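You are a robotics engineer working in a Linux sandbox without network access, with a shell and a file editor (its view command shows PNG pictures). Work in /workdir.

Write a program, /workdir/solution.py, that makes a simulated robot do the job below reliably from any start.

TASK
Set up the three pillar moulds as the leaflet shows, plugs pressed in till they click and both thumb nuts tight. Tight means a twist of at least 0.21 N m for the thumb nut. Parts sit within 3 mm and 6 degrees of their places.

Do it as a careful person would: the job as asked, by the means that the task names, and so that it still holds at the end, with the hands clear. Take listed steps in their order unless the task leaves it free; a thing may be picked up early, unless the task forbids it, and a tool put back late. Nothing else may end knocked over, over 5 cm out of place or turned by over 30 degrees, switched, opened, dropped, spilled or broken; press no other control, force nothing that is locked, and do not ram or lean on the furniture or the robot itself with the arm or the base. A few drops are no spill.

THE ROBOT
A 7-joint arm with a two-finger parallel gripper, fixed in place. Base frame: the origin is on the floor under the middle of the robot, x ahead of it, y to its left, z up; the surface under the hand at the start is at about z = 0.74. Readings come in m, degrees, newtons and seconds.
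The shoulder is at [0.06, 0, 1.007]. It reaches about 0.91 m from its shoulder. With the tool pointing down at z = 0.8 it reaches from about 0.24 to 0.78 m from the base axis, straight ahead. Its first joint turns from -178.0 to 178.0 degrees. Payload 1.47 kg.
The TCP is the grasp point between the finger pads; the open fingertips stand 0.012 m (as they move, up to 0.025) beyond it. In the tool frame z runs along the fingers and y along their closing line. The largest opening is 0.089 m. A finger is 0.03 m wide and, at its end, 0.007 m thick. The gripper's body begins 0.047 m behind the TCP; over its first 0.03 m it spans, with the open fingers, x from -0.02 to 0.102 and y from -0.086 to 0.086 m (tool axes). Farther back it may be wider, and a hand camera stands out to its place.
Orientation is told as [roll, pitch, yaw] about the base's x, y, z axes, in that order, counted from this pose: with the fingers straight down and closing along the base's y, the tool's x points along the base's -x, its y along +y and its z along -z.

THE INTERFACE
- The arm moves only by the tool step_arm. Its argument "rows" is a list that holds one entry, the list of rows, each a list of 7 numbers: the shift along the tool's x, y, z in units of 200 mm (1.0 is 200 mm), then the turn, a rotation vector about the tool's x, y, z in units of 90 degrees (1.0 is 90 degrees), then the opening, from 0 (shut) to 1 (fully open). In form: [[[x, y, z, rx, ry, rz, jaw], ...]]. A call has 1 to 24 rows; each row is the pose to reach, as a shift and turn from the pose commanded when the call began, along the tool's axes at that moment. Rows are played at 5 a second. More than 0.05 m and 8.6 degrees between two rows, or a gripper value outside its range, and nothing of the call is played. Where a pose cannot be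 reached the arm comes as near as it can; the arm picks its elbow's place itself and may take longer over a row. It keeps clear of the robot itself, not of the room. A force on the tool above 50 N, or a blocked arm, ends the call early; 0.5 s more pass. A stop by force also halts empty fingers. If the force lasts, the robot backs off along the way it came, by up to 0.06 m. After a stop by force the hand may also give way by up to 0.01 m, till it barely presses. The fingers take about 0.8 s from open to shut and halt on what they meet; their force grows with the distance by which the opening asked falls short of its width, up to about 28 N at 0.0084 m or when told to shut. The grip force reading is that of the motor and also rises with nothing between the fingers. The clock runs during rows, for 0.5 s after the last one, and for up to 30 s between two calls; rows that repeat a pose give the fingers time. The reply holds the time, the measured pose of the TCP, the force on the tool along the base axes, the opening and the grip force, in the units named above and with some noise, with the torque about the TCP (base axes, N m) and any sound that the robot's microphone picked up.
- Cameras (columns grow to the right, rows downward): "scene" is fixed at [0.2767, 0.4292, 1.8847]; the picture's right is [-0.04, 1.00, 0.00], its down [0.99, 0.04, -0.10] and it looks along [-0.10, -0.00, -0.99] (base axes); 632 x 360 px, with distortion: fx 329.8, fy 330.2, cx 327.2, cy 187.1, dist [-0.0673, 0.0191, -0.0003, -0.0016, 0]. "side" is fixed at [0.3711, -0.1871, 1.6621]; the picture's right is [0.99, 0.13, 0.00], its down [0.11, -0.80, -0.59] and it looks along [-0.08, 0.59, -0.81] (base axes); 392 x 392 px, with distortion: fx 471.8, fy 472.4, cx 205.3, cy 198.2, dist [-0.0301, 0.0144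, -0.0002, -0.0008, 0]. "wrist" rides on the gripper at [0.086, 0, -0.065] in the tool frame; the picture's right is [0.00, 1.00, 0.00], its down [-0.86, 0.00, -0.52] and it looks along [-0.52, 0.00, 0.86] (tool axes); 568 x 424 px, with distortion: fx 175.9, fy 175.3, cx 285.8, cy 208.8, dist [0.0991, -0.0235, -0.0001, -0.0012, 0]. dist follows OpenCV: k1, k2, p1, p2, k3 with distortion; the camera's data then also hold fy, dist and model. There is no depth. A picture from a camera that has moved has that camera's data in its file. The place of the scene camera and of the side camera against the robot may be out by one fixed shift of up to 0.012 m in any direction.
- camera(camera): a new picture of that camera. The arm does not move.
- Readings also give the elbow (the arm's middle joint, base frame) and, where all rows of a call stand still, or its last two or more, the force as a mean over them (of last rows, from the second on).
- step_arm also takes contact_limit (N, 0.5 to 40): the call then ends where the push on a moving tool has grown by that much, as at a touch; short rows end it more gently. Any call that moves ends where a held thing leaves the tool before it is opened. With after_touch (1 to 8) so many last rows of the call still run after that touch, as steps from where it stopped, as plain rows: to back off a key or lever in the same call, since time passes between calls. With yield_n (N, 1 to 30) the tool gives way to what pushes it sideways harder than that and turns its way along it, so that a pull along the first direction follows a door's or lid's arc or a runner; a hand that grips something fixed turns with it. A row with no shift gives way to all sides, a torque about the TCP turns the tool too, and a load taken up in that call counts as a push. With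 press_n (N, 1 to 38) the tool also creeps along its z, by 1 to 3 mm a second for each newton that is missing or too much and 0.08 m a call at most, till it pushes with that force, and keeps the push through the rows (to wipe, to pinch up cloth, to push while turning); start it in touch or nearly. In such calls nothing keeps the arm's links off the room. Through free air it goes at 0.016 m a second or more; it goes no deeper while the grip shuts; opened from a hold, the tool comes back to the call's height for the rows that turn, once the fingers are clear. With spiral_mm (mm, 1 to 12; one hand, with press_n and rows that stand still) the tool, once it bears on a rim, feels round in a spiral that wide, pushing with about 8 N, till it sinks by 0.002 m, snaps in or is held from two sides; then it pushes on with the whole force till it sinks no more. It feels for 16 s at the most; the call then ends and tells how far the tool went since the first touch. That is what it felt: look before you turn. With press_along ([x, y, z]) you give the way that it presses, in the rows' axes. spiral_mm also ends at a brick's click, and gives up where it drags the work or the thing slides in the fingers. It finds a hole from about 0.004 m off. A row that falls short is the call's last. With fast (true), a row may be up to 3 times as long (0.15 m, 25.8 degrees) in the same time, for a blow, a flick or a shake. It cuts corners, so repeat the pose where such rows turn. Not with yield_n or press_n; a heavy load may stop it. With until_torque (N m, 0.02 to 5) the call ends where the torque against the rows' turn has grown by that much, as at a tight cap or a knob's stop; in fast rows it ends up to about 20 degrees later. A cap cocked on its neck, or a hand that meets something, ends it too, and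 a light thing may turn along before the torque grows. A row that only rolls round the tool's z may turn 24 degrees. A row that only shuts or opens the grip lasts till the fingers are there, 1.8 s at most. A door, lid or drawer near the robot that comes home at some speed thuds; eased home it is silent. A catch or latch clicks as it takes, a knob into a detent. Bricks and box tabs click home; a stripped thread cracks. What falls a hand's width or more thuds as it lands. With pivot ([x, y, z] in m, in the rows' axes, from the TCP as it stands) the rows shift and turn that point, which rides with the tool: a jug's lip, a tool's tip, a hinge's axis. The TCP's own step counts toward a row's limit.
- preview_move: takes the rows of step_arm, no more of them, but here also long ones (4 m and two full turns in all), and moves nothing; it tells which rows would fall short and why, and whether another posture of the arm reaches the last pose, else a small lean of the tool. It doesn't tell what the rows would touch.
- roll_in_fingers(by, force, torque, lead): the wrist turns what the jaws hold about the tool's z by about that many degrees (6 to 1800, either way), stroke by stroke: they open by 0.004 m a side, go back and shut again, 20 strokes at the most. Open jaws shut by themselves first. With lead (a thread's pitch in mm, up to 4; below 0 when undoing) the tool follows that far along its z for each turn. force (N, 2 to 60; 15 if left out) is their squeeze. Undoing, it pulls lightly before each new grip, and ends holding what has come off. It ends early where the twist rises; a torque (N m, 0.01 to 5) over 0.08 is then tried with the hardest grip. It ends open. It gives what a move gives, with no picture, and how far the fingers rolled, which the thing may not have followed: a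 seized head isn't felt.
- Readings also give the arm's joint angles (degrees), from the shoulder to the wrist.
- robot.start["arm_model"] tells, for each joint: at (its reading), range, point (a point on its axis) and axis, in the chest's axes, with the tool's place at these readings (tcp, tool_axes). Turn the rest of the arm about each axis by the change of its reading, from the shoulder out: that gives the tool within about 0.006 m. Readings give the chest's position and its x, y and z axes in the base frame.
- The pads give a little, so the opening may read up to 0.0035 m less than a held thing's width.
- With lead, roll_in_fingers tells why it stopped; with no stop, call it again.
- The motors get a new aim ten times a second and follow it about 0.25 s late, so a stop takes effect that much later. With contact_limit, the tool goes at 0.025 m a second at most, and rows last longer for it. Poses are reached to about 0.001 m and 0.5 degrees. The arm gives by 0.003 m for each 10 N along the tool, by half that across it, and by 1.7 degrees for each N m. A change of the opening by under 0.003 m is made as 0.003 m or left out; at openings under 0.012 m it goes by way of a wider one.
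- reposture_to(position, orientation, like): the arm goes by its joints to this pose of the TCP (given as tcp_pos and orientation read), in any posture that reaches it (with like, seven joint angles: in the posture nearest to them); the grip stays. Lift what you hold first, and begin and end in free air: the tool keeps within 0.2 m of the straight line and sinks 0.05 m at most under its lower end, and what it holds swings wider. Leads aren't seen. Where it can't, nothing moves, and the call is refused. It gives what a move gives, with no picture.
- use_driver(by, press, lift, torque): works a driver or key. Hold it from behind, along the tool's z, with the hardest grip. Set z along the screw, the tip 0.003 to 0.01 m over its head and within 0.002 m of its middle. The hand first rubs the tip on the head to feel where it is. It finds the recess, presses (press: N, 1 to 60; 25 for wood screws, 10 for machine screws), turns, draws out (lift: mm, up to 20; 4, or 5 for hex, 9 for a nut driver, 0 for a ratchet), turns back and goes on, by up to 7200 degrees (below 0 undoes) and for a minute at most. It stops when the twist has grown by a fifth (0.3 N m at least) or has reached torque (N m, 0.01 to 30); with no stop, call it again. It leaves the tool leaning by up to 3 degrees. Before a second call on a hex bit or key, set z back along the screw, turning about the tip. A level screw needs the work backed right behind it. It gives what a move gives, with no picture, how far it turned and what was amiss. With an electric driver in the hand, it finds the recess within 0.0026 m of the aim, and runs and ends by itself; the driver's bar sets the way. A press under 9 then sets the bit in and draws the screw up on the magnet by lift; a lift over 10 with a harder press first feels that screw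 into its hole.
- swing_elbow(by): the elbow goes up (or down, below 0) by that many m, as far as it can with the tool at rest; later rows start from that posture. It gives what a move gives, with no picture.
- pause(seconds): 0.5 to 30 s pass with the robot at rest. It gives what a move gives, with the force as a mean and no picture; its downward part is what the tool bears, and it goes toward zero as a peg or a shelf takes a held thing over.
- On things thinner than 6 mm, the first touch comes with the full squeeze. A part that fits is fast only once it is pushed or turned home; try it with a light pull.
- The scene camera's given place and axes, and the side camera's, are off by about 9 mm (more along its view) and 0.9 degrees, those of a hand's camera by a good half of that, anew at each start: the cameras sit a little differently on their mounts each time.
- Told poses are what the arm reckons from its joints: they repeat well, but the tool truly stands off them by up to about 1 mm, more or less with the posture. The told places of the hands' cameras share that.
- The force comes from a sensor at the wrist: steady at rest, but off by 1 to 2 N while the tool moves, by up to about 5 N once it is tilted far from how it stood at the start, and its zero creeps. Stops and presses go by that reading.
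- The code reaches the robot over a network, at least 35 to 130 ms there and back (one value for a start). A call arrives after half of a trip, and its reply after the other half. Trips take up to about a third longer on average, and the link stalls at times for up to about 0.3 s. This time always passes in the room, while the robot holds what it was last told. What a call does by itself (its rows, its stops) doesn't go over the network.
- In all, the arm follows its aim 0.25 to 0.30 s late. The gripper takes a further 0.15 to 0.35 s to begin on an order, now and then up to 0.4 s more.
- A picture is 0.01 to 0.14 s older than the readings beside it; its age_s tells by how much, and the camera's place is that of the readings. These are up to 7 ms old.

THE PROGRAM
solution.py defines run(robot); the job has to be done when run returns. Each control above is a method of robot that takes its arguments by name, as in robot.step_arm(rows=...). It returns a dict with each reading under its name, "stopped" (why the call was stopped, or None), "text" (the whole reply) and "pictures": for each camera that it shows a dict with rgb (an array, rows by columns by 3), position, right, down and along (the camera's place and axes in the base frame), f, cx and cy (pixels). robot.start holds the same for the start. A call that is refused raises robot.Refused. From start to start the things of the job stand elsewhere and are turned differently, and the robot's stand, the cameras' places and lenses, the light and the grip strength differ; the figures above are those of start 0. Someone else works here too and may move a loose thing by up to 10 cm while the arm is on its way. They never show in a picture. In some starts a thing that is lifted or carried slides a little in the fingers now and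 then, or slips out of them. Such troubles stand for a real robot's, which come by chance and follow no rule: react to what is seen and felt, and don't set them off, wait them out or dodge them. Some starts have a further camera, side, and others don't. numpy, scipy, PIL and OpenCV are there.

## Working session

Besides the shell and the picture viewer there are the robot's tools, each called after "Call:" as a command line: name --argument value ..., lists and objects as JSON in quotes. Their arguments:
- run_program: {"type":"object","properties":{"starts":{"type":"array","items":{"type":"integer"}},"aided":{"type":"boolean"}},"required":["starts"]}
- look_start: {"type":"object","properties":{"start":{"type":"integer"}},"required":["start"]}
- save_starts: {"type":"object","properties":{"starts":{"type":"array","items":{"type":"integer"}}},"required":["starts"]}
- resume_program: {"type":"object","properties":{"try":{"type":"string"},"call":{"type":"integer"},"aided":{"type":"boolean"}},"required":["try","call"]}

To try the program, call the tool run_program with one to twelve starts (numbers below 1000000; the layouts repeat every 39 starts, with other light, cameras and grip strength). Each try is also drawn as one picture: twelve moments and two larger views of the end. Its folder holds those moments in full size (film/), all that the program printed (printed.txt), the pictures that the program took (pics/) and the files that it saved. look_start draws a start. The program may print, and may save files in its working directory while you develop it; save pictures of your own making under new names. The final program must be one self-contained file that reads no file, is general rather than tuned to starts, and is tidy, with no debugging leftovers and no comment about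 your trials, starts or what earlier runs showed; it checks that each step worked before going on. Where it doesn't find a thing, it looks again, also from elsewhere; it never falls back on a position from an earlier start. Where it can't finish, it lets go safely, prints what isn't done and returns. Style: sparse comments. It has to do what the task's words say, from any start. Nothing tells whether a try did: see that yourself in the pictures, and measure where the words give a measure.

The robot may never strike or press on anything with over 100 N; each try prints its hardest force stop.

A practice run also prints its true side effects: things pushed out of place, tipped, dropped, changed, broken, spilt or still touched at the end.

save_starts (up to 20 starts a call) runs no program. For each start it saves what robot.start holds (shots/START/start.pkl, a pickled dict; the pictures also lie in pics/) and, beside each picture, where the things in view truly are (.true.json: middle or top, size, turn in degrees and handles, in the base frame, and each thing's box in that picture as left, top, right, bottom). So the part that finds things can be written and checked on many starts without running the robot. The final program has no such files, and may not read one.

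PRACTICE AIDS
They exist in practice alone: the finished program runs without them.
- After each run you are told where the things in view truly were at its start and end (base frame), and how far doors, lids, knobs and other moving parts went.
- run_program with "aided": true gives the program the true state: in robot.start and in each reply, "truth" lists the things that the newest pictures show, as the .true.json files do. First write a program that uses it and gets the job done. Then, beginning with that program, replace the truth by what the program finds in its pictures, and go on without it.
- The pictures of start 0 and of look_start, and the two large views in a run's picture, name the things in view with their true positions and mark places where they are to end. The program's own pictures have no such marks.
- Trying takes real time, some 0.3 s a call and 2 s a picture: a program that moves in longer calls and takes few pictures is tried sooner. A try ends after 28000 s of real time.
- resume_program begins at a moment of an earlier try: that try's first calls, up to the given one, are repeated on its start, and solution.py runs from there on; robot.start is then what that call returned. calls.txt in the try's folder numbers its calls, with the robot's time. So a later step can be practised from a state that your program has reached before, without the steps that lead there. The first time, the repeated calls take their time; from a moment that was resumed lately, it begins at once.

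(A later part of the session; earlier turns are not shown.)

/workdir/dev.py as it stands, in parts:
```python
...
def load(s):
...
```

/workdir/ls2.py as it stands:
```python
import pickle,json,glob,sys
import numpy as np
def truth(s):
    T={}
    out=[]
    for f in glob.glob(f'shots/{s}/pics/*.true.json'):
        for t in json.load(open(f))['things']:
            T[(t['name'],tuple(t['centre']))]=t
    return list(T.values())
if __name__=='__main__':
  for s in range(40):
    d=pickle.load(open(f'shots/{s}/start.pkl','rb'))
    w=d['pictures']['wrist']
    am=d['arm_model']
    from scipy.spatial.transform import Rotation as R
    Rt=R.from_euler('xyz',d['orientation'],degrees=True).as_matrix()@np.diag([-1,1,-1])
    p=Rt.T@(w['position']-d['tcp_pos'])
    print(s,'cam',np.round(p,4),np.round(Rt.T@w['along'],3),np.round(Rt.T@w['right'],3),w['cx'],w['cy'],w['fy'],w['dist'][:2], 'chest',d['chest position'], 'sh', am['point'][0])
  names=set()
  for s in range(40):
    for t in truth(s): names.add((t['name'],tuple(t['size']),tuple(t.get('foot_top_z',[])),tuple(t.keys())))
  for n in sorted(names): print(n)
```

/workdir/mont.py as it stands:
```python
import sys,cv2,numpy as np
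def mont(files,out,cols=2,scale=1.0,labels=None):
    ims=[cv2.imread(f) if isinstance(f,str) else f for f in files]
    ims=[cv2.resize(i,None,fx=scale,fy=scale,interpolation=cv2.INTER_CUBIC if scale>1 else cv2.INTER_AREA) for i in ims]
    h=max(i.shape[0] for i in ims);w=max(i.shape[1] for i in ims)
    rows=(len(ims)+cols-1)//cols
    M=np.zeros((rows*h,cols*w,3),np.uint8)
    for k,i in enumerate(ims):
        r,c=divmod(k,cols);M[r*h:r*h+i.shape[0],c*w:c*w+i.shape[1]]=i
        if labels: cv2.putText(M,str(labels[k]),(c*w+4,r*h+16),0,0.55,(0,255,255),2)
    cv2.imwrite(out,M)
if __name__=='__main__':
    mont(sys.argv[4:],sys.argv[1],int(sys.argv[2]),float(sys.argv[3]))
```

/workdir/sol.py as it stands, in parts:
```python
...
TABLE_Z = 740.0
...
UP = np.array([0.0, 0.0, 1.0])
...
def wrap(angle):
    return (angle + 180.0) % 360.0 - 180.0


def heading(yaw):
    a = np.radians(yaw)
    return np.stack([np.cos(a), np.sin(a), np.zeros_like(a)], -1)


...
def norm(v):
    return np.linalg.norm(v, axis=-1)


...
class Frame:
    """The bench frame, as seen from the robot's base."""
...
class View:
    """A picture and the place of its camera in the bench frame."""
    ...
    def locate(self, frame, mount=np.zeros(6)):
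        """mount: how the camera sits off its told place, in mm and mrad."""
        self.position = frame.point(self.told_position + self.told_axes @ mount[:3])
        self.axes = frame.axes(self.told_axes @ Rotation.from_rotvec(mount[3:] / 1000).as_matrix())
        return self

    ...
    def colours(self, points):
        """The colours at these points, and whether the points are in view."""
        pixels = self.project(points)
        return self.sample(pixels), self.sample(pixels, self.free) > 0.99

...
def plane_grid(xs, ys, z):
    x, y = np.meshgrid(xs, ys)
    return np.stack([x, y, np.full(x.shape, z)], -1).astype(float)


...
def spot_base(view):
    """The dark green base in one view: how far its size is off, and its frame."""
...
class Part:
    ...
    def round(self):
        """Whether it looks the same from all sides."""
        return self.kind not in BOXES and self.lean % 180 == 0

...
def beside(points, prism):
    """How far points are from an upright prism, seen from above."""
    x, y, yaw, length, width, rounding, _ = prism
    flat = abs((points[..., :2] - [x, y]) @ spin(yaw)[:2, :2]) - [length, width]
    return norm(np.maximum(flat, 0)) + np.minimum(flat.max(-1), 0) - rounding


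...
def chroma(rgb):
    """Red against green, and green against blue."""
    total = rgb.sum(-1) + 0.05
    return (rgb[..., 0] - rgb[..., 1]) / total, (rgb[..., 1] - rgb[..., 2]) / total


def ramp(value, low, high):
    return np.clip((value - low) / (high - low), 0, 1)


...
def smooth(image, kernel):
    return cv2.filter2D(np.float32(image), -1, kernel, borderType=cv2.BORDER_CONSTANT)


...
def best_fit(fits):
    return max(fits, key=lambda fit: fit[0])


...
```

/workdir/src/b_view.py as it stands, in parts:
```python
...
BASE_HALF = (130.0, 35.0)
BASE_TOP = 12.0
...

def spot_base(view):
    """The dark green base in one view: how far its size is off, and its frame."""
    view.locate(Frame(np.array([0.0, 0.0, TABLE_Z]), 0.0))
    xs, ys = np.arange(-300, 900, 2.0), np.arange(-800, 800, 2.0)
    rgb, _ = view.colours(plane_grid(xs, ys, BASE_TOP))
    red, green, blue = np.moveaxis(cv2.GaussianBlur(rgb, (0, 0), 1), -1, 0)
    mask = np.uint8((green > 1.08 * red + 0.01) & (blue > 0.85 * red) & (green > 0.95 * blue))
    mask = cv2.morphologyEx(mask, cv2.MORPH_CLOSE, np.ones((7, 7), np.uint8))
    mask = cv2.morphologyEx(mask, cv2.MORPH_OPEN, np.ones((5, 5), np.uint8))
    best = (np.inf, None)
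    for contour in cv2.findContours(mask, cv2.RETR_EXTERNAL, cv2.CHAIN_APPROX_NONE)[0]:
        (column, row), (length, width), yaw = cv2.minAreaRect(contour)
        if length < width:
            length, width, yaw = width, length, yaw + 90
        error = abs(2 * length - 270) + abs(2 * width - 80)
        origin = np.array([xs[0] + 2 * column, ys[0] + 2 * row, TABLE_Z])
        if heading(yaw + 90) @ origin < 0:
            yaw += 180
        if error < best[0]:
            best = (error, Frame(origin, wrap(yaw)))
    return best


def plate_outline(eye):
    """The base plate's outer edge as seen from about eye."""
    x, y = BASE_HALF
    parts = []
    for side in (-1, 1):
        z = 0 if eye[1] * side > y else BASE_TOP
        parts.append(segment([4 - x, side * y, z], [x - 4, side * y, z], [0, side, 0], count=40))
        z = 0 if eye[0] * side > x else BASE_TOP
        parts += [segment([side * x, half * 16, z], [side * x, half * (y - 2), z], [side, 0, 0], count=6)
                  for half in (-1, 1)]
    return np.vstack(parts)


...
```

Call:
run_program --starts '[95,102,113,98,82,107,78,79,80,81,83,85]' --aided true

```text
start 95: the program ran to its end; ended at 1397 s after 551 calls; force stops 0; side effects: none; picture: runs/027_start95/film.png
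truly, at the start (base frame, m): slim mould tube middle [0.641, 0.008, 0.78], turned 164.0 degrees; wick pin middle [0.626, -0.347, 0.806], turned 95.0 degrees; medium mould tube middle [0.649, 0.28, 0.78], turned -49.0 degrees; wick pin middle [0.629, -0.386, 0.806], turned 95.0 degrees; wide mould tube middle [0.603, 0.196, 0.78], turned 21.0 degrees; wick pin middle [0.633, -0.426, 0.806], turned 95.0 degrees; wick bar middle [0.525, -0.48, 0.747], turned -99.0 degrees; mould plug middle [0.531, 0.067, 0.752], turned -134.0 degrees; mould plug middle [0.518, 0.212, 0.752], turned -105.0 degrees; mould plug middle [0.714, 0.139, 0.752], turned 78.0 degrees; thumb nut middle [0.726, -0.424, 0.747], turned 107.0 degrees; thumb nut middle [0.705, -0.555, 0.747], turned -149.0 degrees
truly, at the end (base frame, m): slim mould tube middle [0.585, -0.083, 0.805], turned 91.0 degrees; wick pin middle [0.586, -0.083, 0.819], turned 88.0 degrees; medium mould tube middle [0.586, -0.145, 0.805], turned -89.0 degrees; wick pin middle [0.585, -0.145, 0.819], turned 119.0 degrees; wide mould tube middle [0.586, -0.211, 0.805], turned -50.0 degrees; wick pin middle [0.586, -0.212, 0.819], turned -108.0 degrees; wick bar middle [0.585, -0.15, 0.852], turned -90.0 degrees; mould plug middle [0.585, -0.084, 0.765], turned -65.0 degrees; mould plug middle [0.585, -0.145, 0.765], turned -149.0 degrees; mould plug middle [0.585, -0.212, 0.765], turned -53.0 degrees; thumb nut middle [0.585, -0.262, 0.866], turned -122.0 degrees; thumb nut middle [0.585, -0.038, 0.867], turned 177.0 degrees
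truly, parts that move: brown carton right top flap turns from 90 (shut) to 0 (open) degrees: -0 at the start, -0 to -0 on the way, -0 at the end; brown carton right wall turns from 90 (shut) to 0 (open) degrees: 2 at the start, 2 to 2 on the way, 2 at the end; brown carton back top flap turns from 90 (shut) to 0 (open) degrees: 0 at the start, 0 to 0 on the way, 0 at the end; brown carton back wall turns from 90 (shut) to 0 (open) degrees: 178 at the start, 178 to 178 on the way, 178 at the end; brown carton back bottom flap turns from 90 (shut) to 0 (open) degrees: 0 at the start, 0 to 0 on the way, 0 at the end
Setback: the mould base could not be measured.
Setback: stopped in row 13: the held thing left the tool; the commanded pose is now the measured one.
Setback: the pin is not where it was.
Setback: stopped in row 1: the held thing left the tool; the commanded pose is now the measured one.
Setback: stopped in row 9: the held thing left the tool; the commanded pose is now the measured one.
Done.
t 1397 cpu 110

start 102: the program ran to its end; ended at 479 s after 214 calls; force stops 0; side effects: md plug2 on the floor; picture: runs/027_start102/film.png
truly, at the start (base frame, m): slim mould tube middle [0.449, 0.339, 0.78], turned 28.0 degrees; wick pin middle [0.375, -0.301, 0.806], turned 95.0 degrees; medium mould tube middle [0.538, 0.216, 0.78], turned -45.0 degrees; wick pin middle [0.379, -0.341, 0.806], turned 95.0 degrees; wide mould tube middle [0.358, 0.372, 0.78], turned 62.0 degrees; wick pin middle [0.382, -0.38, 0.806], turned 95.0 degrees; wick bar middle [0.315, -0.325, 0.747], turned -88.0 degrees; mould plug middle [0.441, 0.01, 0.752], turned 117.0 degrees; mould plug middle [0.425, 0.138, 0.752], turned -25.0 degrees; mould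 plug middle [0.349, 0.239, 0.752], turned -133.0 degrees; thumb nut middle [0.451, -0.302, 0.747], turned -174.0 degrees; thumb nut middle [0.442, -0.456, 0.747], turned -17.0 degrees; mould leaflet middle [0.533, -0.072, 0.89], turned -90.0 degrees
truly, at the end (base frame, m): 
Setback: stopped in row 12: the held thing left the tool; the commanded pose is now the measured one.
Not done: blue plug not found, yellow plug not fitted, red plug not fitted, wide tube not fitted, medium tube not fitted, slim tube not fitted, bar not fitted, nut not fitted, nut not fitted, pin not fitted, pin not fitted, pin not fitted, nuts not tight.
t 479 cpu 54

start 113: the program ran to its end; ended at 1572 s after 650 calls; force stops 0; side effects: none; picture: runs/027_start113/film.png
truly, at the start (base frame, m): slim mould tube middle [0.539, 0.496, 0.78], turned 144.0 degrees; wick pin middle [0.632, -0.085, 0.806], turned 81.0 degrees; medium mould tube middle [0.567, 0.319, 0.78], turned 73.0 degrees; wick pin middle [0.625, -0.124, 0.806], turned 81.0 degrees; wide mould tube middle [0.582, 0.421, 0.78], turned -79.0 degrees; wick pin middle [0.618, -0.164, 0.806], turned 81.0 degrees; wick bar middle [0.514, -0.216, 0.747], turned 84.0 degrees; mould plug middle [0.756, 0.463, 0.752], turned 85.0 degrees; mould plug middle [0.648, 0.162, 0.752], turned -1.0 degrees; mould plug middle [0.682, 0.525, 0.752], turned -85.0 degrees; thumb nut middle [0.76, -0.163, 0.747], turned 179.0 degrees; thumb nut middle [0.682, -0.284, 0.747], turned 41.0 degrees; mould leaflet middle [0.744, 0.1, 0.89], turned -90.0 degrees
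truly, at the end (base frame, m): slim mould tube middle [0.585, 0.167, 0.805], turned 159.0 degrees; wick pin middle [0.585, 0.166, 0.819], turned 96.0 degrees; medium mould tube middle [0.585, 0.105, 0.805], turned 53.0 degrees; wick pin middle [0.586, 0.105, 0.819], turned 105.0 degrees; wide mould tube middle [0.585, 0.038, 0.805], turned -69.0 degrees; wick pin middle [0.509, 0.096, 0.745], turned 38.0 degrees; wick bar middle [0.585, 0.1, 0.852], turned -90.0 degrees; mould plug middle [0.585, 0.166, 0.765], turned 37.0 degrees; mould plug middle [0.585, 0.105, 0.765], turned -172.0 degrees; mould plug middle [0.585, 0.038, 0.765], turned -75.0 degrees; thumb nut middle [0.585, -0.012, 0.866], turned -62.0 degrees; thumb nut middle [0.585, 0.212, 0.867], turned -82.0 degrees; mould leaflet middle [0.744, 0.1, 0.89], turned -90.0 degrees; pin block middle [0.624, -0.125, 0.76], turned -100.0 degrees
Setback: stopped in row 11: the held thing left the tool; the commanded pose is now the measured one.
Setback: stopped in row 13: the held thing left the tool; the commanded pose is now the measured one.
Setback: the hand finds no room to take and fit a pin.
Setback: the hand finds no room to take and fit a pin.
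Setback: the hand finds no room to take and fit a pin.
Setback: the hand finds no room to take and fit a pin.
Setback: the hand finds no room to take and fit a pin.
Setback: the hand finds no room to take and fit a pin.
Setback: the hand finds no room to take and fit a pin.
Setback: the hand finds no room to take and fit a pin.
Not done: pin not fitted.
t 1572 cpu 147

start 98: the program ran to its end; ended at 1107 s after 384 calls; force stops 0; side effects: none; picture: runs/027_start98/film.png
truly, at the start (base frame, m): slim mould tube middle [0.854, -0.17, 0.78], turned -179.0 degrees; wick pin middle [0.304, -0.535, 0.806], turned 55.0 degrees; medium mould tube middle [0.727, -0.006, 0.78], turned -100.0 degrees; wick pin middle [0.281, -0.567, 0.806], turned 55.0 degrees; wide mould tube middle [0.809, -0.053, 0.78], turned 117.0 degrees; wick pin middle [0.258, -0.6, 0.806], turned 55.0 degrees; wick bar middle [0.225, -0.499, 0.747], turned -136.0 degrees; mould plug middle [0.781, -0.214, 0.752], turned -120.0 degrees; mould plug middle [0.587, -0.168, 0.752], turned -124.0 degrees; mould plug middle [0.699, -0.119, 0.752], turned -17.0 degrees; thumb nut middle [0.221, -0.693, 0.747], turned -63.0 degrees; thumb nut middle [0.399, -0.613, 0.747], turned 40.0 degrees; mould leaflet middle [0.581, -0.405, 0.89], turned -130.0 degrees
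truly, at the end (base frame, m): slim mould tube middle [0.531, -0.296, 0.805], turned 147.0 degrees; wick pin middle [0.44, -0.387, 0.819], turned 14.0 degrees; medium mould tube middle [0.488, -0.34, 0.805], turned -90.0 degrees; wick pin middle [0.488, -0.34, 0.819], turned 160.0 degrees; wide mould tube middle [0.44, -0.387, 0.805], turned -13.0 degrees; wick pin middle [0.531, -0.296, 0.819], turned -173.0 degrees; wick bar middle [0.484, -0.344, 0.852], turned -135.0 degrees; mould plug middle [0.531, -0.296, 0.765], turned -126.0 degrees; mould plug middle [0.488, -0.34, 0.765], turned -92.0 degrees; mould plug middle [0.44, -0.387, 0.764], turned -123.0 degrees; thumb nut middle [0.564, -0.264, 0.867], turned 150.0 degrees; thumb nut middle [0.405, -0.422, 0.866], turned -162.0 degrees; mould leaflet middle [0.581, -0.405, 0.89], turned -130.0 degrees
Done.
t 1107 cpu 54

start 82: the program ran to its end; ended at 1308 s after 488 calls; force stops 0; side effects: none; picture: runs/027_start82/film.png
truly, at the start (base frame, m): slim mould tube middle [0.243, 0.644, 0.78], turned 155.0 degrees; wick pin middle [0.586, 0.243, 0.806], turned 134.0 degrees; medium mould tube middle [0.296, 0.373, 0.78], turned 150.0 degrees; wick pin middle [0.613, 0.214, 0.806], turned 134.0 degrees; wide mould tube middle [0.141, 0.601, 0.78], turned -174.0 degrees; wick pin middle [0.641, 0.185, 0.806], turned 134.0 degrees; wick bar middle [0.603, 0.145, 0.747], turned 138.0 degrees; mould plug middle [0.293, 0.68, 0.752], turned -132.0 degrees; mould plug middle [0.118, 0.693, 0.752], turned 61.0 degrees; mould plug middle [0.197, 0.51, 0.752], turned 26.0 degrees; thumb nut middle [0.714, 0.273, 0.747], turned -60.0 degrees; thumb nut middle [0.641, 0.284,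 0.747], turned -105.0 degrees; mould leaflet middle [0.489, 0.484, 0.89], turned -43.0 degrees; pin block middle [0.613, 0.215, 0.76], turned -46.0 degrees
truly, at the end (base frame, m): slim mould tube middle [0.332, 0.425, 0.805], turned -180.0 degrees; wick pin middle [0.423, 0.335, 0.819], turned -153.0 degrees; medium mould tube middle [0.375, 0.381, 0.805], turned 140.0 degrees; wick pin middle [0.375, 0.383, 0.819], turned 163.0 degrees; wide mould tube middle [0.422, 0.334, 0.805], turned 101.0 degrees; wick pin middle [0.332, 0.425, 0.819], turned -89.0 degrees; wick bar middle [0.379, 0.378, 0.852], turned -45.0 degrees; mould plug middle [0.332, 0.425, 0.765], turned 163.0 degrees; mould plug middle [0.375, 0.382, 0.765], turned -41.0 degrees; mould plug middle [0.422, 0.334, 0.765], turned -73.0 degrees; thumb nut middle [0.299, 0.457, 0.867], turned -44.0 degrees; thumb nut middle [0.458, 0.299, 0.866], turned 161.0 degrees; mould leaflet middle [0.489, 0.484, 0.89], turned -43.0 degrees
Setback: the red plug is not where it was.
Setback: stopped in row 4: the held thing left the tool; the commanded pose is now the measured one.
Done.
t 1308 cpu 120

start 107: the program ran to its end; ended at 1219 s after 476 calls; force stops 0; side effects: none; picture: runs/027_start107/film.png
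truly, at the start (base frame, m): slim mould tube middle [0.235, 0.375, 0.78], turned -32.0 degrees; wick pin middle [0.447, 0.275, 0.806], turned 139.0 degrees; medium mould tube middle [0.029, 0.694, 0.78], turned -113.0 degrees; wick pin middle [0.478, 0.249, 0.806], turned 139.0 degrees; wide mould tube middle [0.111, 0.763, 0.78], turned -18.0 degrees; wick pin middle [0.508, 0.222, 0.806], turned 139.0 degrees; wick bar middle [0.409, 0.184, 0.747], turned -45.0 degrees; mould plug middle [0.14, 0.44, 0.752], turned -48.0 degrees; mould plug middle [0.061, 0.549, 0.752], turned 30.0 degrees; mould plug middle [0.088, 0.638, 0.752], turned 48.0 degrees; thumb nut middle [0.581, 0.188, 0.747], turned -83.0 degrees; thumb nut middle [0.362, 0.403, 0.747], turned 36.0 degrees
truly, at the end (base frame, m): slim mould tube middle [0.19, 0.496, 0.805], turned -2.0 degrees; wick pin middle [0.28, 0.406, 0.819], turned -152.0 degrees; medium mould tube middle [0.233, 0.453, 0.805], turned -114.0 degrees; wick pin middle [0.234, 0.453, 0.819], turned -133.0 degrees; wide mould tube middle [0.281, 0.405, 0.805], turned -138.0 degrees; wick pin middle [0.191, 0.496, 0.819], turned -86.0 degrees; wick bar middle [0.238, 0.449, 0.852], turned -45.0 degrees; mould plug middle [0.19, 0.496, 0.765], turned 22.0 degrees; mould plug middle [0.233, 0.453, 0.765], turned 10.0 degrees; mould plug middle [0.281, 0.405, 0.765], turned -56.0 degrees; thumb nut middle [0.316, 0.37, 0.866], turned -113.0 degrees; thumb nut middle [0.158, 0.528, 0.867], turned 131.0 degrees; mould leaflet middle [0.351, 0.54, 0.89], turned -46.0 degrees
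Setback: the medium tube is not where it was.
Setback: stopped in row 9: the held thing left the tool; the commanded pose is now the measured one.
Setback: stopped in row 14: the held thing left the tool; the commanded pose is now the measured one.
Setback: stopped in row 24: the held thing left the tool; the commanded pose is now the measured one.
Done.
t 1219 cpu 72

start 78: the program ran to its end; ended at 979 s after 365 calls; force stops 0; side effects: none; picture: runs/027_start78/film.png
truly, at the start (base frame, m): slim mould tube middle [0.183, 0.386, 0.78], turned -164.0 degrees; wick pin middle [0.454, 0.32, 0.806], turned 136.0 degrees; medium mould tube middle [0.14, 0.613, 0.78], turned -107.0 degrees; wick pin middle [0.483, 0.292, 0.806], turned 136.0 degrees; wide mould tube middle [0.049, 0.812, 0.78], turned 61.0 degrees; wick pin middle [0.512, 0.265, 0.806], turned 136.0 degrees; wick bar middle [0.413, 0.237, 0.747], turned -29.0 degrees; mould plug middle [0.283, 0.499, 0.752], turned -29.0 degrees; mould plug middle [-0.003, 0.754, 0.752], turned 158.0 degrees; mould plug middle [0.059, 0.702, 0.752], turned -157.0 degrees; thumb nut middle [0.548, 0.367, 0.747], turned 99.0 degrees; thumb nut middle [0.609, 0.257, 0.747], turned -175.0 degrees; mould leaflet middle [0.354, 0.558, 0.89], turned -46.0 degrees
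truly, at the end (base frame, m): slim mould tube middle [0.19, 0.496, 0.805], turned -129.0 degrees; wick pin middle [0.281, 0.405, 0.819], turned -156.0 degrees; medium mould tube middle [0.233, 0.453, 0.805], turned -122.0 degrees; wick pin middle [0.234, 0.454, 0.819], turned -130.0 degrees; wide mould tube middle [0.28, 0.405, 0.805], turned 6.0 degrees; wick pin middle [0.19, 0.497, 0.819], turned -84.0 degrees; wick bar middle [0.237, 0.45, 0.852], turned -45.0 degrees; mould plug middle [0.19, 0.496, 0.765], turned -100.0 degrees; mould plug middle [0.233, 0.453, 0.765], turned 138.0 degrees; mould plug middle [0.281, 0.405, 0.765], turned 82.0 degrees; thumb nut middle [0.316, 0.37, 0.866], turned -88.0 degrees; thumb nut middle [0.158, 0.528, 0.867], turned 134.0 degrees; mould leaflet middle [0.354, 0.558, 0.89], turned -46.0 degrees
Done.
t 979 cpu 47

start 79: the program ran to its end; ended at 5 s after 5 calls; force stops 0; side effects: none; picture: runs/027_start79/film.png
truly, at the start (base frame, m): slim mould tube middle [0.166, 0.462, 0.78], turned 144.0 degrees; wick pin middle [0.505, 0.221, 0.806], turned 145.0 degrees; medium mould tube middle [0.163, 0.642, 0.78], turned -152.0 degrees; wick pin middle [0.538, 0.199, 0.806], turned 145.0 degrees; wide mould tube middle [0.15, 0.743, 0.78], turned 149.0 degrees; wick pin middle [0.571, 0.176, 0.806], turned 145.0 degrees; wick bar middle [0.445, 0.142, 0.747], turned -54.0 degrees; mould plug middle [0.222, 0.694, 0.752], turned 163.0 degrees; mould plug middle [0.182, 0.543, 0.752], turned -103.0 degrees; mould plug middle [0.027, 0.642, 0.752], turned 96.0 degrees; thumb nut middle [0.597, 0.112, 0.747], turned -179.0 degrees; thumb nut middle [0.599, 0.275, 0.747], turned -150.0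 degrees; mould leaflet middle [0.414, 0.5, 0.89], turned -46.0 degrees
truly, at the end (base frame, m): slim mould tube middle [0.166, 0.462, 0.78], turned 144.0 degrees; wick pin middle [0.505, 0.221, 0.806], turned 145.0 degrees; medium mould tube middle [0.163, 0.642, 0.78], turned -152.0 degrees; wick pin middle [0.538, 0.199, 0.806], turned 145.0 degrees; wide mould tube middle [0.15, 0.743, 0.78], turned 149.0 degrees; wick pin middle [0.571, 0.176, 0.806], turned 145.0 degrees; wick bar middle [0.445, 0.142, 0.747], turned -54.0 degrees; mould plug middle [0.222, 0.694, 0.752], turned 163.0 degrees; mould plug middle [0.182, 0.543, 0.752], turned -103.0 degrees; mould plug middle [0.027, 0.642, 0.752], turned 96.0 degrees; thumb nut middle [0.597, 0.112, 0.747], turned -179.0 degrees; thumb nut middle [0.599, 0.275, 0.747], turned -150.0 degrees
Stopped: a pose is out of reach.
Not done: yellow plug not found, red plug not found, blue plug not found, wide tube not found, medium tube not found, slim tube not found, bar not found, nut not found, nut not found, pin not found, pin not found, pin not found, nuts not tight.
t 4 cpu 0

start 80: the program ran to its end; ended at 598 s after 304 calls; force stops 0; side effects: none; picture: runs/027_start80/film.png
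truly, at the start (base frame, m): slim mould tube middle [0.034, 0.802, 0.78], turned -109.0 degrees; wick pin middle [0.438, 0.402, 0.806], turned 131.0 degrees; medium mould tube middle [-0.018, 0.71, 0.78], turned -125.0 degrees; wick pin middle [0.464, 0.372, 0.806], turned 131.0 degrees; wide mould tube middle [0.142, 0.701, 0.78], turned -100.0 degrees; wick pin middle [0.491, 0.342, 0.806], turned 131.0 degrees; wick bar middle [0.481, 0.246, 0.747], turned 144.0 degrees; mould plug middle [0.086, 0.636, 0.752], turned 72.0 degrees; mould plug middle [0.142, 0.503, 0.752], turned 132.0 degrees; mould plug middle [0.285, 0.558, 0.752], turned -87.0 degrees; thumb nut middle [0.305, 0.369, 0.747], turned -174.0 degrees; thumb nut middle [0.392, 0.46, 0.747], turned 140.0 degrees; mould leaflet middle [0.385, 0.597, 0.89], turned -45.0 degrees
truly, at the end (base frame, m): slim mould tube middle [0.034, 0.802, 0.78], turned -109.0 degrees; wick pin middle [0.438, 0.402, 0.806], turned 131.0 degrees; medium mould tube middle [-0.198, 0.865, 0.762], turned -46.0 degrees; wick pin middle [0.464, 0.372, 0.806], turned 131.0 degrees; wide mould tube middle [0.316, 0.441, 0.805], turned -99.0 degrees; wick pin middle [0.491, 0.342, 0.806], turned 131.0 degrees; wick bar middle [0.481, 0.246, 0.747], turned 144.0 degrees; mould plug middle [0.226, 0.531, 0.765], turned 108.0 degrees; mould plug middle [0.269, 0.488, 0.765], turned 111.0 degrees; mould plug middle [0.316, 0.441, 0.765], turned 22.0 degrees; thumb nut middle [0.305, 0.369, 0.747], turned -174.0 degrees; thumb nut middle [0.626, 0.273, 0.747], turned -49.0 degrees
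Setback: the wide tube is not where it was.
Setback: stopped in row 22: the held thing left the tool; the commanded pose is now the measured one.
Setback: there is no clear way for the hand.
Not done: medium tube not found, slim tube not fitted, bar not fitted, nut not fitted, pin not fitted, pin not fitted, pin not fitted, nut not fitted, nuts not tight.
t 598 cpu 121

start 81: the program ran to its end; ended at 998 s after 354 calls; force stops 0; side effects: none; picture: runs/027_start81/film.png
truly, at the start (base frame, m): slim mould tube middle [0.142, 0.526, 0.78], turned 127.0 degrees; wick pin middle [0.527, 0.105, 0.806], turned 135.0 degrees; medium mould tube middle [0.118, 0.438, 0.78], turned -159.0 degrees; wick pin middle [0.555, 0.077, 0.806], turned 135.0 degrees; wide mould tube middle [0.172, 0.322, 0.78], turned 133.0 degrees; wick pin middle [0.583, 0.048, 0.806], turned 135.0 degrees; wick bar middle [0.535, -0.017, 0.747], turned -44.0 degrees; mould plug middle [0.241, 0.506, 0.752], turned 139.0 degrees; mould plug middle [0.065, 0.558, 0.752], turned -135.0 degrees; mould plug middle [0.008, 0.626, 0.752], turned 8.0 degrees; thumb nut middle [0.639, 0.143, 0.747], turned -126.0 degrees; thumb nut middle [0.636, -0.026, 0.747], turned 38.0 degrees; mould leaflet middle [0.489, 0.348, 0.89], turned -44.0 degrees; pin block middle [0.555, 0.078, 0.76], turned -45.0 degrees
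truly, at the end (base frame, m): slim mould tube middle [0.296, 0.319, 0.805], turned 152.0 degrees; wick pin middle [0.387, 0.229, 0.819], turned 104.0 degrees; medium mould tube middle [0.34, 0.275, 0.805], turned 167.0 degrees; wick pin middle [0.34, 0.277, 0.819], turned -161.0 degrees; wide mould tube middle [0.387, 0.229, 0.805], turned 52.0 degrees; wick pin middle [0.297, 0.318, 0.819], turned -88.0 degrees; wick bar middle [0.343, 0.272, 0.852], turned -45.0 degrees; mould plug middle [0.296, 0.319, 0.765], turned -160.0 degrees; mould plug middle [0.339, 0.276, 0.765], turned 114.0 degrees; mould plug middle [0.387, 0.228, 0.765], turned -111.0 degrees; thumb nut middle [0.422, 0.193, 0.866], turned 162.0 degrees; thumb nut middle [0.264, 0.351, 0.867], turned -59.0 degrees; mould leaflet middle [0.489, 0.348, 0.89], turned -44.0 degrees
truly, parts that move: brown carton right top flap turns from 90 (shut) to 0 (open) degrees: -0 at the start, -0 to -0 on the way, -0 at the end
Setback: stopped in row 16: the held thing left the tool; the commanded pose is now the measured one.
Done.
t 998 cpu 46

start 83: the program ran to its end; ended at 925 s after 317 calls; force stops 0; side effects: none; picture: runs/027_start83/film.png
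truly, at the start (base frame, m): slim mould tube middle [0.121, 0.649, 0.78], turned -75.0 degrees; wick pin middle [0.529, 0.176, 0.806], turned 144.0 degrees; medium mould tube middle [0.223, 0.64, 0.78], turned -146.0 degrees; wick pin middle [0.562, 0.153, 0.806], turned 144.0 degrees; wide mould tube middle [0.153, 0.514, 0.78], turned -121.0 degrees; wick pin middle [0.594, 0.129, 0.806], turned 144.0 degrees; wick bar middle [0.537, 0.059, 0.747], turned -50.0 degrees; mould plug middle [0.264, 0.327, 0.752], turned 0.0 degrees; mould plug middle [0.085, 0.56, 0.752], turned 23.0 degrees; mould plug middle [0.193, 0.388, 0.752], turned 166.0 degrees; thumb nut middle [0.601, 0.262, 0.747], turned -119.0 degrees; thumb nut middle [0.674, 0.251, 0.747], turned 56.0 degrees; mould leaflet middle [0.424, 0.46, 0.89], turned -39.0 degrees
truly, at the end (base frame, m): slim mould tube middle [0.296, 0.39, 0.805], turned -65.0 degrees; wick pin middle [0.388, 0.299, 0.819], turned 109.0 degrees; medium mould tube middle [0.339, 0.346, 0.805], turned 144.0 degrees; wick pin middle [0.341, 0.347, 0.819], turned -144.0 degrees; wide mould tube middle [0.387, 0.299, 0.805], turned 159.0 degrees; wick pin middle [0.297, 0.39, 0.819], turned -91.0 degrees; wick bar middle [0.343, 0.343, 0.852], turned -45.0 degrees; mould plug middle [0.296, 0.39, 0.765], turned 77.0 degrees; mould plug middle [0.339, 0.346, 0.765], turned 17.0 degrees; mould plug middle [0.387, 0.299, 0.765], turned 78.0 degrees; thumb nut middle [0.264, 0.422, 0.867], turned 5.0 degrees; thumb nut middle [0.422, 0.264, 0.866], turned -126.0 degrees; mould leaflet middle [0.424, 0.46, 0.89], turned -39.0 degrees
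Done.
t 925 cpu 42

start 85: the program ran to its end; ended at 977 s after 331 calls; force stops 0; side effects: none; picture: runs/027_start85/film.png
truly, at the start (base frame, m): slim mould tube middle [0.221, 0.441, 0.78], turned -45.0 degrees; wick pin middle [0.474, 0.182, 0.806], turned 135.0 degrees; medium mould tube middle [0.05, 0.671, 0.78], turned -152.0 degrees; wick pin middle [0.502, 0.153, 0.806], turned 135.0 degrees; wide mould tube middle [0.134, 0.62, 0.78], turned 98.0 degrees; wick pin middle [0.53, 0.125, 0.806], turned 135.0 degrees; wick bar middle [0.603, -0.031, 0.747], turned 137.0 degrees; mould plug middle [0.15, 0.46, 0.752], turned -78.0 degrees; mould plug middle [0.034, 0.542, 0.752], turned -14.0 degrees; mould plug middle [0.258, 0.252, 0.752], turned 71.0 degrees; thumb nut middle [0.603, 0.15, 0.747], turned 95.0 degrees; thumb nut middle [0.645, 0.113, 0.747], turned -106.0 degrees; pin block middle [0.502, 0.155, 0.76], turned -45.0 degrees; mould leaflet middle [0.443, 0.371, 0.89], turned -45.0 degrees
truly, at the end (base frame, m): slim mould tube middle [0.261, 0.354, 0.805], turned -28.0 degrees; wick pin middle [0.351, 0.264, 0.819], turned 119.0 degrees; medium mould tube middle [0.304, 0.311, 0.805], turned -137.0 degrees; wick pin middle [0.304, 0.312, 0.819], turned -156.0 degrees; wide mould tube middle [0.351, 0.264, 0.805], turned 14.0 degrees; wick pin middle [0.261, 0.355, 0.819], turned -86.0 degrees; wick bar middle [0.308, 0.308, 0.852], turned -45.0 degrees; mould plug middle [0.261, 0.354, 0.765], turned -76.0 degrees; mould plug middle [0.304, 0.311, 0.765], turned -12.0 degrees; mould plug middle [0.351, 0.264, 0.765], turned -5.0 degrees; thumb nut middle [0.387, 0.228, 0.866], turned -98.0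 degrees; thumb nut middle [0.228, 0.387, 0.867], turned 176.0 degrees; mould leaflet middle [0.443, 0.371, 0.89], turned -45.0 degrees
Done.
t 977 cpu 40
```

```bash
cd /workdir && python3 t16.py '027' | cut -c1-150; echo; cat runs/027_start79/trace.txt | cut -c1-260; echo; grep -n "calibrate" runs/027_start95/trace.txt
```

```text
027_start102 53 plug [-58. -53. 106.  57.  -0.] -> []
027_start107 175 bar [155. -63. 105. 180.  -0.] -> [('[75. -2.  7.]', 0)]
027_start107 219 nut [318. -46.  85.  70.   0.] -> [('[58. -3.  7.]', 0)]
027_start107 263 nut [-90. -59. 129. 207.  -0.] -> [('[-2. -3.  7.]', 0)]
027_start113 219 nut [316.  83.  76.  12. -25.] -> [('[-17.  27.   7.]', 0)]
027_start113 335 pin [129. -33. 179.  64.   0.] -> [('[-125.  -43.    5.]', 87)]
027_start80 146 tube [ -4.  -0. 132. 150.  10.] -> [('[-403.  -65.   22.]', 90), ('[-598.  -63.   22.]', 90)]
027_start81 206 nut [217. -62.  87. 122.   0.] -> [('[41. -2.  7.]', 0)]
027_start82 310 nut [254. 119. 120. 185.   5.] -> []
027_start95 151 tube [-138.  -61.  111.  118.    0.] -> [('[-10.   3.  40.]', 0)]
027_start95 290 pin [405. -22.  45. 105.  56.] -> [('[-18.  84.   5.]', 86)]
027_start95 350 nut [182. -60.  87. 101.   0.] -> [('[19.  1.  7.]', 0)]

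> find_base
  .#1 t2 step  p[132.6 270.3 420.1 127.6   0.1] w88.7 F[0.1 0.3 0.1] q[ 64   6   4 -57]  
  #2 cam
  #3 cam
  #4 cam
  !#5 t4 step  p[-14.7 258.2 420.1 138.1  -0.2] w88.7 F[0.1 0.1 0. ] q[ 72  19  12 -48]  {'out of reach, approached': "row 4 (row 4: the arm would meet the robot's body; short by 0.006 m and 0.0 degrees)"}
  TROUBLE a pose is out of reach

33:  = calibrate (_ [ 249.6  152.    77.8  443.  -452.5  167.8] 0.09)
68:  = calibrate (_ [-9.4  0.4  9.  -7.  13.9 -1.7] 0.85)
```

```bash
cd /workdir && ls runs/027_start79/pics runs/027_start95/pics | head -30; python3 - <<'E'
import glob,cv2
from mont import mont
mont(sorted(glob.glob('runs/027_start79/pics/*.png'))[:6],'o.png',3,0.7)
E
```

```text
runs/027_start79/pics:
000_scene.json
000_scene.png
000_side.json
000_side.png
000_wrist.json
000_wrist.png
002_scene.json
002_scene.png
003_wrist.json
003_wrist.png
004_side.json
004_side.png

runs/027_start95/pics:
000_scene.json
000_scene.png
000_side.json
000_side.png
000_wrist.json
000_wrist.png
006_wrist.json
006_wrist.png
008_wrist.json
008_wrist.png
010_wrist.json
010_wrist.png
013_wrist.json
013_wrist.png
015_wrist.json
```

View /workdir/o.png

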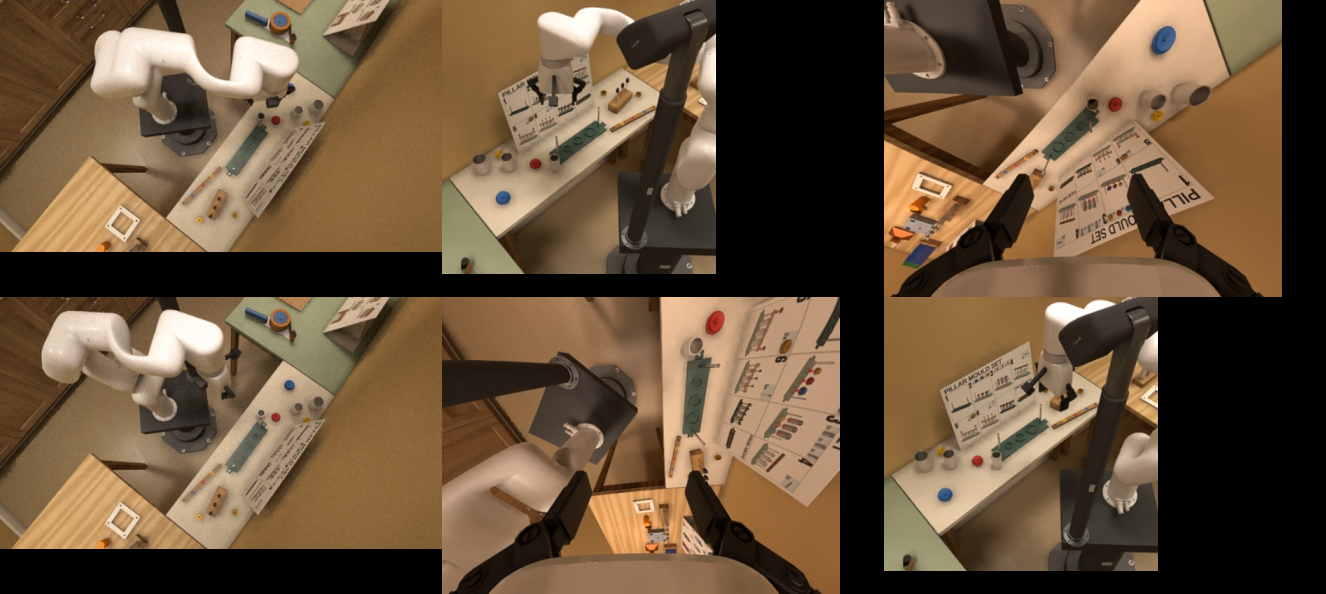

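Call:
save_starts --starts '[79,95,120,121,122,123,124,125,126,127,128,129,130,131,132,133,134,135,136,137]'

```text
shots/79: start.pkl, pics/000_scene.true.json, pics/000_wrist.true.json, pics/000_side.true.json
shots/95: start.pkl, pics/000_scene.true.json, pics/000_wrist.true.json, pics/000_side.true.json
shots/120: start.pkl, pics/000_scene.true.json, pics/000_wrist.true.json, pics/000_side.true.json
shots/121: start.pkl, pics/000_scene.true.json, pics/000_wrist.true.json, pics/000_side.true.json
shots/122: start.pkl, pics/000_scene.true.json, pics/000_wrist.true.json, pics/000_side.true.json
shots/123: start.pkl, pics/000_scene.true.json, pics/000_wrist.true.json, pics/000_side.true.json
shots/124: start.pkl, pics/000_scene.true.json, pics/000_wrist.true.json, pics/000_side.true.json
shots/125: start.pkl, pics/000_scene.true.json, pics/000_wrist.true.json, pics/000_side.true.json
shots/126: start.pkl, pics/000_scene.true.json, pics/000_wrist.true.json, pics/000_side.true.json
shots/127: start.pkl, pics/000_scene.true.json, pics/000_wrist.true.json, pics/000_side.true.json
shots/128: start.pkl, pics/000_scene.true.json, pics/000_wrist.true.json, pics/000_side.true.json
shots/129: start.pkl, pics/000_scene.true.json, pics/000_wrist.true.json, pics/000_side.true.json
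shots/130: start.pkl, pics/000_scene.true.json, pics/000_wrist.true.json, pics/000_side.true.json
shots/131: start.pkl, pics/000_scene.true.json, pics/000_wrist.true.json, pics/000_side.true.json
shots/132: start.pkl, pics/000_scene.true.json, pics/000_wrist.true.json, pics/000_side.true.json
shots/133: start.pkl, pics/000_scene.true.json, pics/000_wrist.true.json, pics/000_side.true.json
shots/134: start.pkl, pics/000_scene.true.json, pics/000_wrist.true.json, pics/000_side.true.json
shots/135: start.pkl, pics/000_scene.true.json, pics/000_wrist.true.json, pics/000_side.true.json
shots/136: start.pkl, pics/000_scene.true.json, pics/000_wrist.true.json, pics/000_side.true.json
shots/137: start.pkl, pics/000_scene.true.json, pics/000_wrist.true.json, pics/000_side.true.json
```

Call:
save_starts --starts '[138,139,140,141,142,143,144,145,146,147,148,149,150,151,152,153,154,155,156,157]'

```text
shots/138: start.pkl, pics/000_scene.true.json, pics/000_wrist.true.json, pics/000_side.true.json
shots/139: start.pkl, pics/000_scene.true.json, pics/000_wrist.true.json, pics/000_side.true.json
shots/140: start.pkl, pics/000_scene.true.json, pics/000_wrist.true.json, pics/000_side.true.json
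shots/141: start.pkl, pics/000_scene.true.json, pics/000_wrist.true.json, pics/000_side.true.json
shots/142: start.pkl, pics/000_scene.true.json, pics/000_wrist.true.json, pics/000_side.true.json
shots/143: start.pkl, pics/000_scene.true.json, pics/000_wrist.true.json, pics/000_side.true.json
shots/144: start.pkl, pics/000_scene.true.json, pics/000_wrist.true.json, pics/000_side.true.json
shots/145: start.pkl, pics/000_scene.true.json, pics/000_wrist.true.json, pics/000_side.true.json
shots/146: start.pkl, pics/000_scene.true.json, pics/000_wrist.true.json, pics/000_side.true.json
shots/147: start.pkl, pics/000_scene.true.json, pics/000_wrist.true.json, pics/000_side.true.json
shots/148: start.pkl, pics/000_scene.true.json, pics/000_wrist.true.json, pics/000_side.true.json
shots/149: start.pkl, pics/000_scene.true.json, pics/000_wrist.true.json, pics/000_side.true.json
shots/150: start.pkl, pics/000_scene.true.json, pics/000_wrist.true.json, pics/000_side.true.json
shots/151: start.pkl, pics/000_scene.true.json, pics/000_wrist.true.json, pics/000_side.true.json
shots/152: start.pkl, pics/000_scene.true.json, pics/000_wrist.true.json, pics/000_side.true.json
shots/153: start.pkl, pics/000_scene.true.json, pics/000_wrist.true.json, pics/000_side.true.json
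shots/154: start.pkl, pics/000_scene.true.json, pics/000_wrist.true.json, pics/000_side.true.json
shots/155: start.pkl, pics/000_scene.true.json, pics/000_wrist.true.json, pics/000_side.true.json
shots/156: start.pkl, pics/000_scene.true.json, pics/000_wrist.true.json, pics/000_side.true.json
shots/157: start.pkl, pics/000_scene.true.json, pics/000_wrist.true.json, pics/000_side.true.json
```

Call:
save_starts --starts '[158,159,160,161,162,163,164,165,166,167,168,169,170,171,172,173,174,175,176,177]'

```text
shots/158: start.pkl, pics/000_scene.true.json, pics/000_wrist.true.json, pics/000_side.true.json
shots/159: start.pkl, pics/000_scene.true.json, pics/000_wrist.true.json, pics/000_side.true.json
shots/160: start.pkl, pics/000_scene.true.json, pics/000_wrist.true.json, pics/000_side.true.json
shots/161: start.pkl, pics/000_scene.true.json, pics/000_wrist.true.json, pics/000_side.true.json
shots/162: start.pkl, pics/000_scene.true.json, pics/000_wrist.true.json, pics/000_side.true.json
shots/163: start.pkl, pics/000_scene.true.json, pics/000_wrist.true.json, pics/000_side.true.json
shots/164: start.pkl, pics/000_scene.true.json, pics/000_wrist.true.json, pics/000_side.true.json
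shots/165: start.pkl, pics/000_scene.true.json, pics/000_wrist.true.json, pics/000_side.true.json
shots/166: start.pkl, pics/000_scene.true.json, pics/000_wrist.true.json, pics/000_side.true.json
shots/167: start.pkl, pics/000_scene.true.json, pics/000_wrist.true.json, pics/000_side.true.json
shots/168: start.pkl, pics/000_scene.true.json, pics/000_wrist.true.json, pics/000_side.true.json
shots/169: start.pkl, pics/000_scene.true.json, pics/000_wrist.true.json, pics/000_side.true.json
shots/170: start.pkl, pics/000_scene.true.json, pics/000_wrist.true.json, pics/000_side.true.json
shots/171: start.pkl, pics/000_scene.true.json, pics/000_wrist.true.json, pics/000_side.true.json
shots/172: start.pkl, pics/000_scene.true.json, pics/000_wrist.true.json, pics/000_side.true.json
shots/173: start.pkl, pics/000_scene.true.json, pics/000_wrist.true.json, pics/000_side.true.json
shots/174: start.pkl, pics/000_scene.true.json, pics/000_wrist.true.json, pics/000_side.true.json
shots/175: start.pkl, pics/000_scene.true.json, pics/000_wrist.true.json, pics/000_side.true.json
shots/176: start.pkl, pics/000_scene.true.json, pics/000_wrist.true.json, pics/000_side.true.json
shots/177: start.pkl, pics/000_scene.true.json, pics/000_wrist.true.json, pics/000_side.true.json
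```

```bash
cd /workdir && cat > t21.py <<'E'
from dev import *
B=pickle.load(open('bases.pkl','rb'))
def test(show):
    bad=0; stats={}
    for d in sorted(glob.glob('shots/*/start.pkl'),key=lambda f:int(f.split('/')[1])):
        s=int(d.split('/')[1]); st=pickle.load(open(d,'rb')); o,yaw=B[s%39]; o=np.array([*o[:2],.74])*1000; yaw=np.round(np.degrees(yaw)/45)*45-90
        row=[]
        for cam,p in st['pictures'].items():
            v=S.View(p); e,f=S.spot_base(v); off=S.norm(f.origin-o) if f else 999; dy=abs(S.wrap(f.yaw-yaw)) if f else 99
            row.append((cam,e,off,dy)); stats.setdefault(cam,[]).append((e,off,dy))
            if cam=='wrist':
                v.locate(S.Frame(o,yaw)); rgb,seen=v.colours(S.plane_grid(np.arange(-470,470,6),np.arange(-105,195,6),0)); rgb=rgb[seen]; b=rgb.mean(1)
                if len(b)>50: lo,hi=np.percentile(b,[55,85]); stats.setdefault('white',[]).append((s,*np.median(rgb[(b>=lo)&(b<=hi)],0)))
        best=min(row,key=lambda r:r[1])
        if best[1]>=45 or best[2]>35 or best[3]>8:
            bad+=1
            if show: print(s,[(c,int(min(e,999)),int(o),int(y)) for c,e,o,y in row])
    print('bad',bad)
    for c,a in stats.items():
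        a=np.array(a)
        if c=='white': print('R/G',np.percentile(a[:,1]/a[:,2],[0,10,50,90,100]),'B/G',np.percentile(a[:,3]/a[:,2],[0,10,50,90,100]),'G',np.percentile(a[:,2],[0,10,50,90,100]),'reddest',a[np.argsort(-a[:,1]/a[:,2])[:5],0],'bluest',a[np.argsort(-a[:,3]/a[:,2])[:5],0],'darkest',a[np.argsort(a[:,2])[:5],0],'brightest',a[np.argsort(-a[:,2])[:5],0]); continue
        ok=a[:,0]<45; print(c,len(a),'found',ok.sum(),'false',(ok&((a[:,1]>35)|(a[:,2]>8))).sum())
test(1)
E
python3 t21.py
```

```text
22 [('scene', 250, 37, 45), ('wrist', 149, 11, 6), ('side', 190, 125, 15)]
36 [('scene', 85, 31, 0), ('wrist', 286, 121, 78), ('side', 75, 24, 1)]
79 [('scene', 999, 999, 99), ('wrist', 999, 999, 99), ('side', 60, 8, 0)]
129 [('scene', 999, 999, 99), ('wrist', 328, 92, 0), ('side', 44, 40, 0)]
138 [('scene', 999, 999, 99), ('wrist', 79, 32, 0), ('side', 56, 29, 0)]
139 [('scene', 208, 14, 0), ('wrist', 15, 75, 0), ('side', 74, 110, 0)]
150 [('scene', 85, 25, 0), ('wrist', 58, 25, 0), ('side', 19, 48, 0)]
153 [('scene', 999, 999, 99), ('wrist', 167, 30, 0), ('side', 110, 91, 0)]
157 [('scene', 153, 70, 0), ('wrist', 71, 17, 0), ('side', 72, 37, 0)]
163 [('scene', 999, 999, 99), ('wrist', 150, 72, 0), ('side', 48, 13, 0)]
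171 [('scene', 166, 93, 0), ('wrist', 264, 91, 0), ('side', 82, 27, 0)]
bad 11
scene 100 found 24 false 2
wrist 100 found 67 false 5
R/G [0.97 1.08 1.11 1.15 1.24] B/G [0.78 0.8  0.83 0.86 0.95] G [0.66 0.74 0.86 0.96 1.11] reddest [ 79. 167. 171. 126. 165.] bluest [  8. 152.  26.  14. 156.] darkest [129. 123. 124.  26.  12.] brightest [ 95.   7.  21. 154. 128.]
side 100 found 85 false 4
```

```bash
cd /workdir && python3 - <<'E'
import re
s=open('src/b_view.py').read()
a=s.index('def spot_base(view):'); b=s.index('def plate_outline')
s=s[:a]+'''def spot_base(views):
    """The dark green base on the white table: how well it shows, and its frame."""
    grid = plane_grid(np.arange(-400, 1000, 4), np.arange(-900, 900, 4), BASE_TOP)
    green = 0
    for view in views:
        rgb, seen = view.locate(Frame(TABLE_Z * UP, 0.0)).colours(grid)
        rgb = cv2.GaussianBlur(rgb, (0, 0), 0.8) + 0.01
        rgb /= cv2.dilate(cv2.blur(rgb, (3, 3)), np.ones((25, 25)))
        redness, yellowness = chroma(rgb)
        green += seen * ramp(-redness, 0.02, 0.045) * ramp(abs(yellowness), 0.06, 0.04) * ramp(rgb[..., 1], 0.8, 0.7)

    def match(yaw):
        off = beside(plane_grid(*[4 * np.arange(-42, 43)] * 2, 0), (0, 0, yaw, *BASE_HALF, 0, 0))
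        plate, border = off < 0, (off > 10) & (off < 30)
        score = smooth(green, plate / plate.sum() - border / border.sum())
        origin = grid[np.unravel_index(score.argmax(), score.shape)] + (TABLE_Z - BASE_TOP) * UP
        return score.max(), Frame(origin, wrap(yaw + 180 * (heading(yaw + 90) @ origin < 0)))

    _, frame = best_fit(map(match, range(0, 180, 10)))
    return best_fit(map(match, frame.yaw + np.arange(-6, 7)))


'''+s[b:]
open('src/b_view.py','w').write(s)
E
cat > t21.py <<'E'
from dev import *
B=pickle.load(open('bases.pkl','rb')); rows=[]
for d in sorted(glob.glob('shots/*/start.pkl'),key=lambda f:int(f.split('/')[1])):
    s=int(d.split('/')[1]); st=pickle.load(open(d,'rb')); o,yaw=B[s%39]; o=np.array([*o[:2],.74])*1000; yaw=np.round(np.degrees(yaw)/45)*45-90
    r=[s]
    for cams in (('scene','wrist','side'),('scene','wrist'),('scene',),('wrist',)):
        e,f=S.spot_base([S.View(st['pictures'][c]) for c in cams]); r+=[e,S.norm(f.origin-o),abs(S.wrap(f.yaw-yaw))]
    rows.append(r)
a=np.array(rows)
for k,n in enumerate(('all','no side','scene','wrist')):
    e,off,dy=a[:,1+3*k:4+3*k].T; ok=(off<35)&(dy<8)
    print(n,'ok',ok.sum(),'score',np.percentile(e[ok],[0,5,50]),'off',np.percentile(off[ok],[50,95]),'yaw',np.percentile(dy[ok],[50,95]),'bad',[(int(s),round(x,2),int(y)) for s,x,y in sorted(zip(a[~ok,0],e[~ok].tolist(),off[~ok]),key=lambda t:-t[1])][:8])
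E
time python3 t21.py
```

```text
all ok 98 score [1.66 1.72 2.28] off [10.8 28.5] yaw [1. 2.] bad [(139, 2.43, 78), (22, 1.76, 57)]
no side ok 97 score [0.85 0.93 1.56] off [12.1  30.01] yaw [1. 2.] bad [(139, 1.62, 75), (22, 1.04, 66), (129, 0.9, 26)]
scene ok 70 score [0.2  0.41 0.89] off [16.64 32.52] yaw [1. 1.] bad [(155, 0.91, 36), (25, 0.89, 43), (39, 0.88, 42), (151, 0.78, 40), (139, 0.77, 86), (168, 0.75, 38), (129, 0.67, 59), (165, 0.55, 47)]
wrist ok 91 score [0.72 0.84 0.92] off [11.4  29.17] yaw [1. 1.] bad [(2, 0.96, 35), (142, 0.93, 38), (158, 0.92, 41), (22, 0.9, 68), (139, 0.88, 73), (7, 0.82, 51), (123, 0.73, 54), (153, 0.6, 48)]
real	1m22.662s
user	1m19.948s
sys	0m4.069s
```

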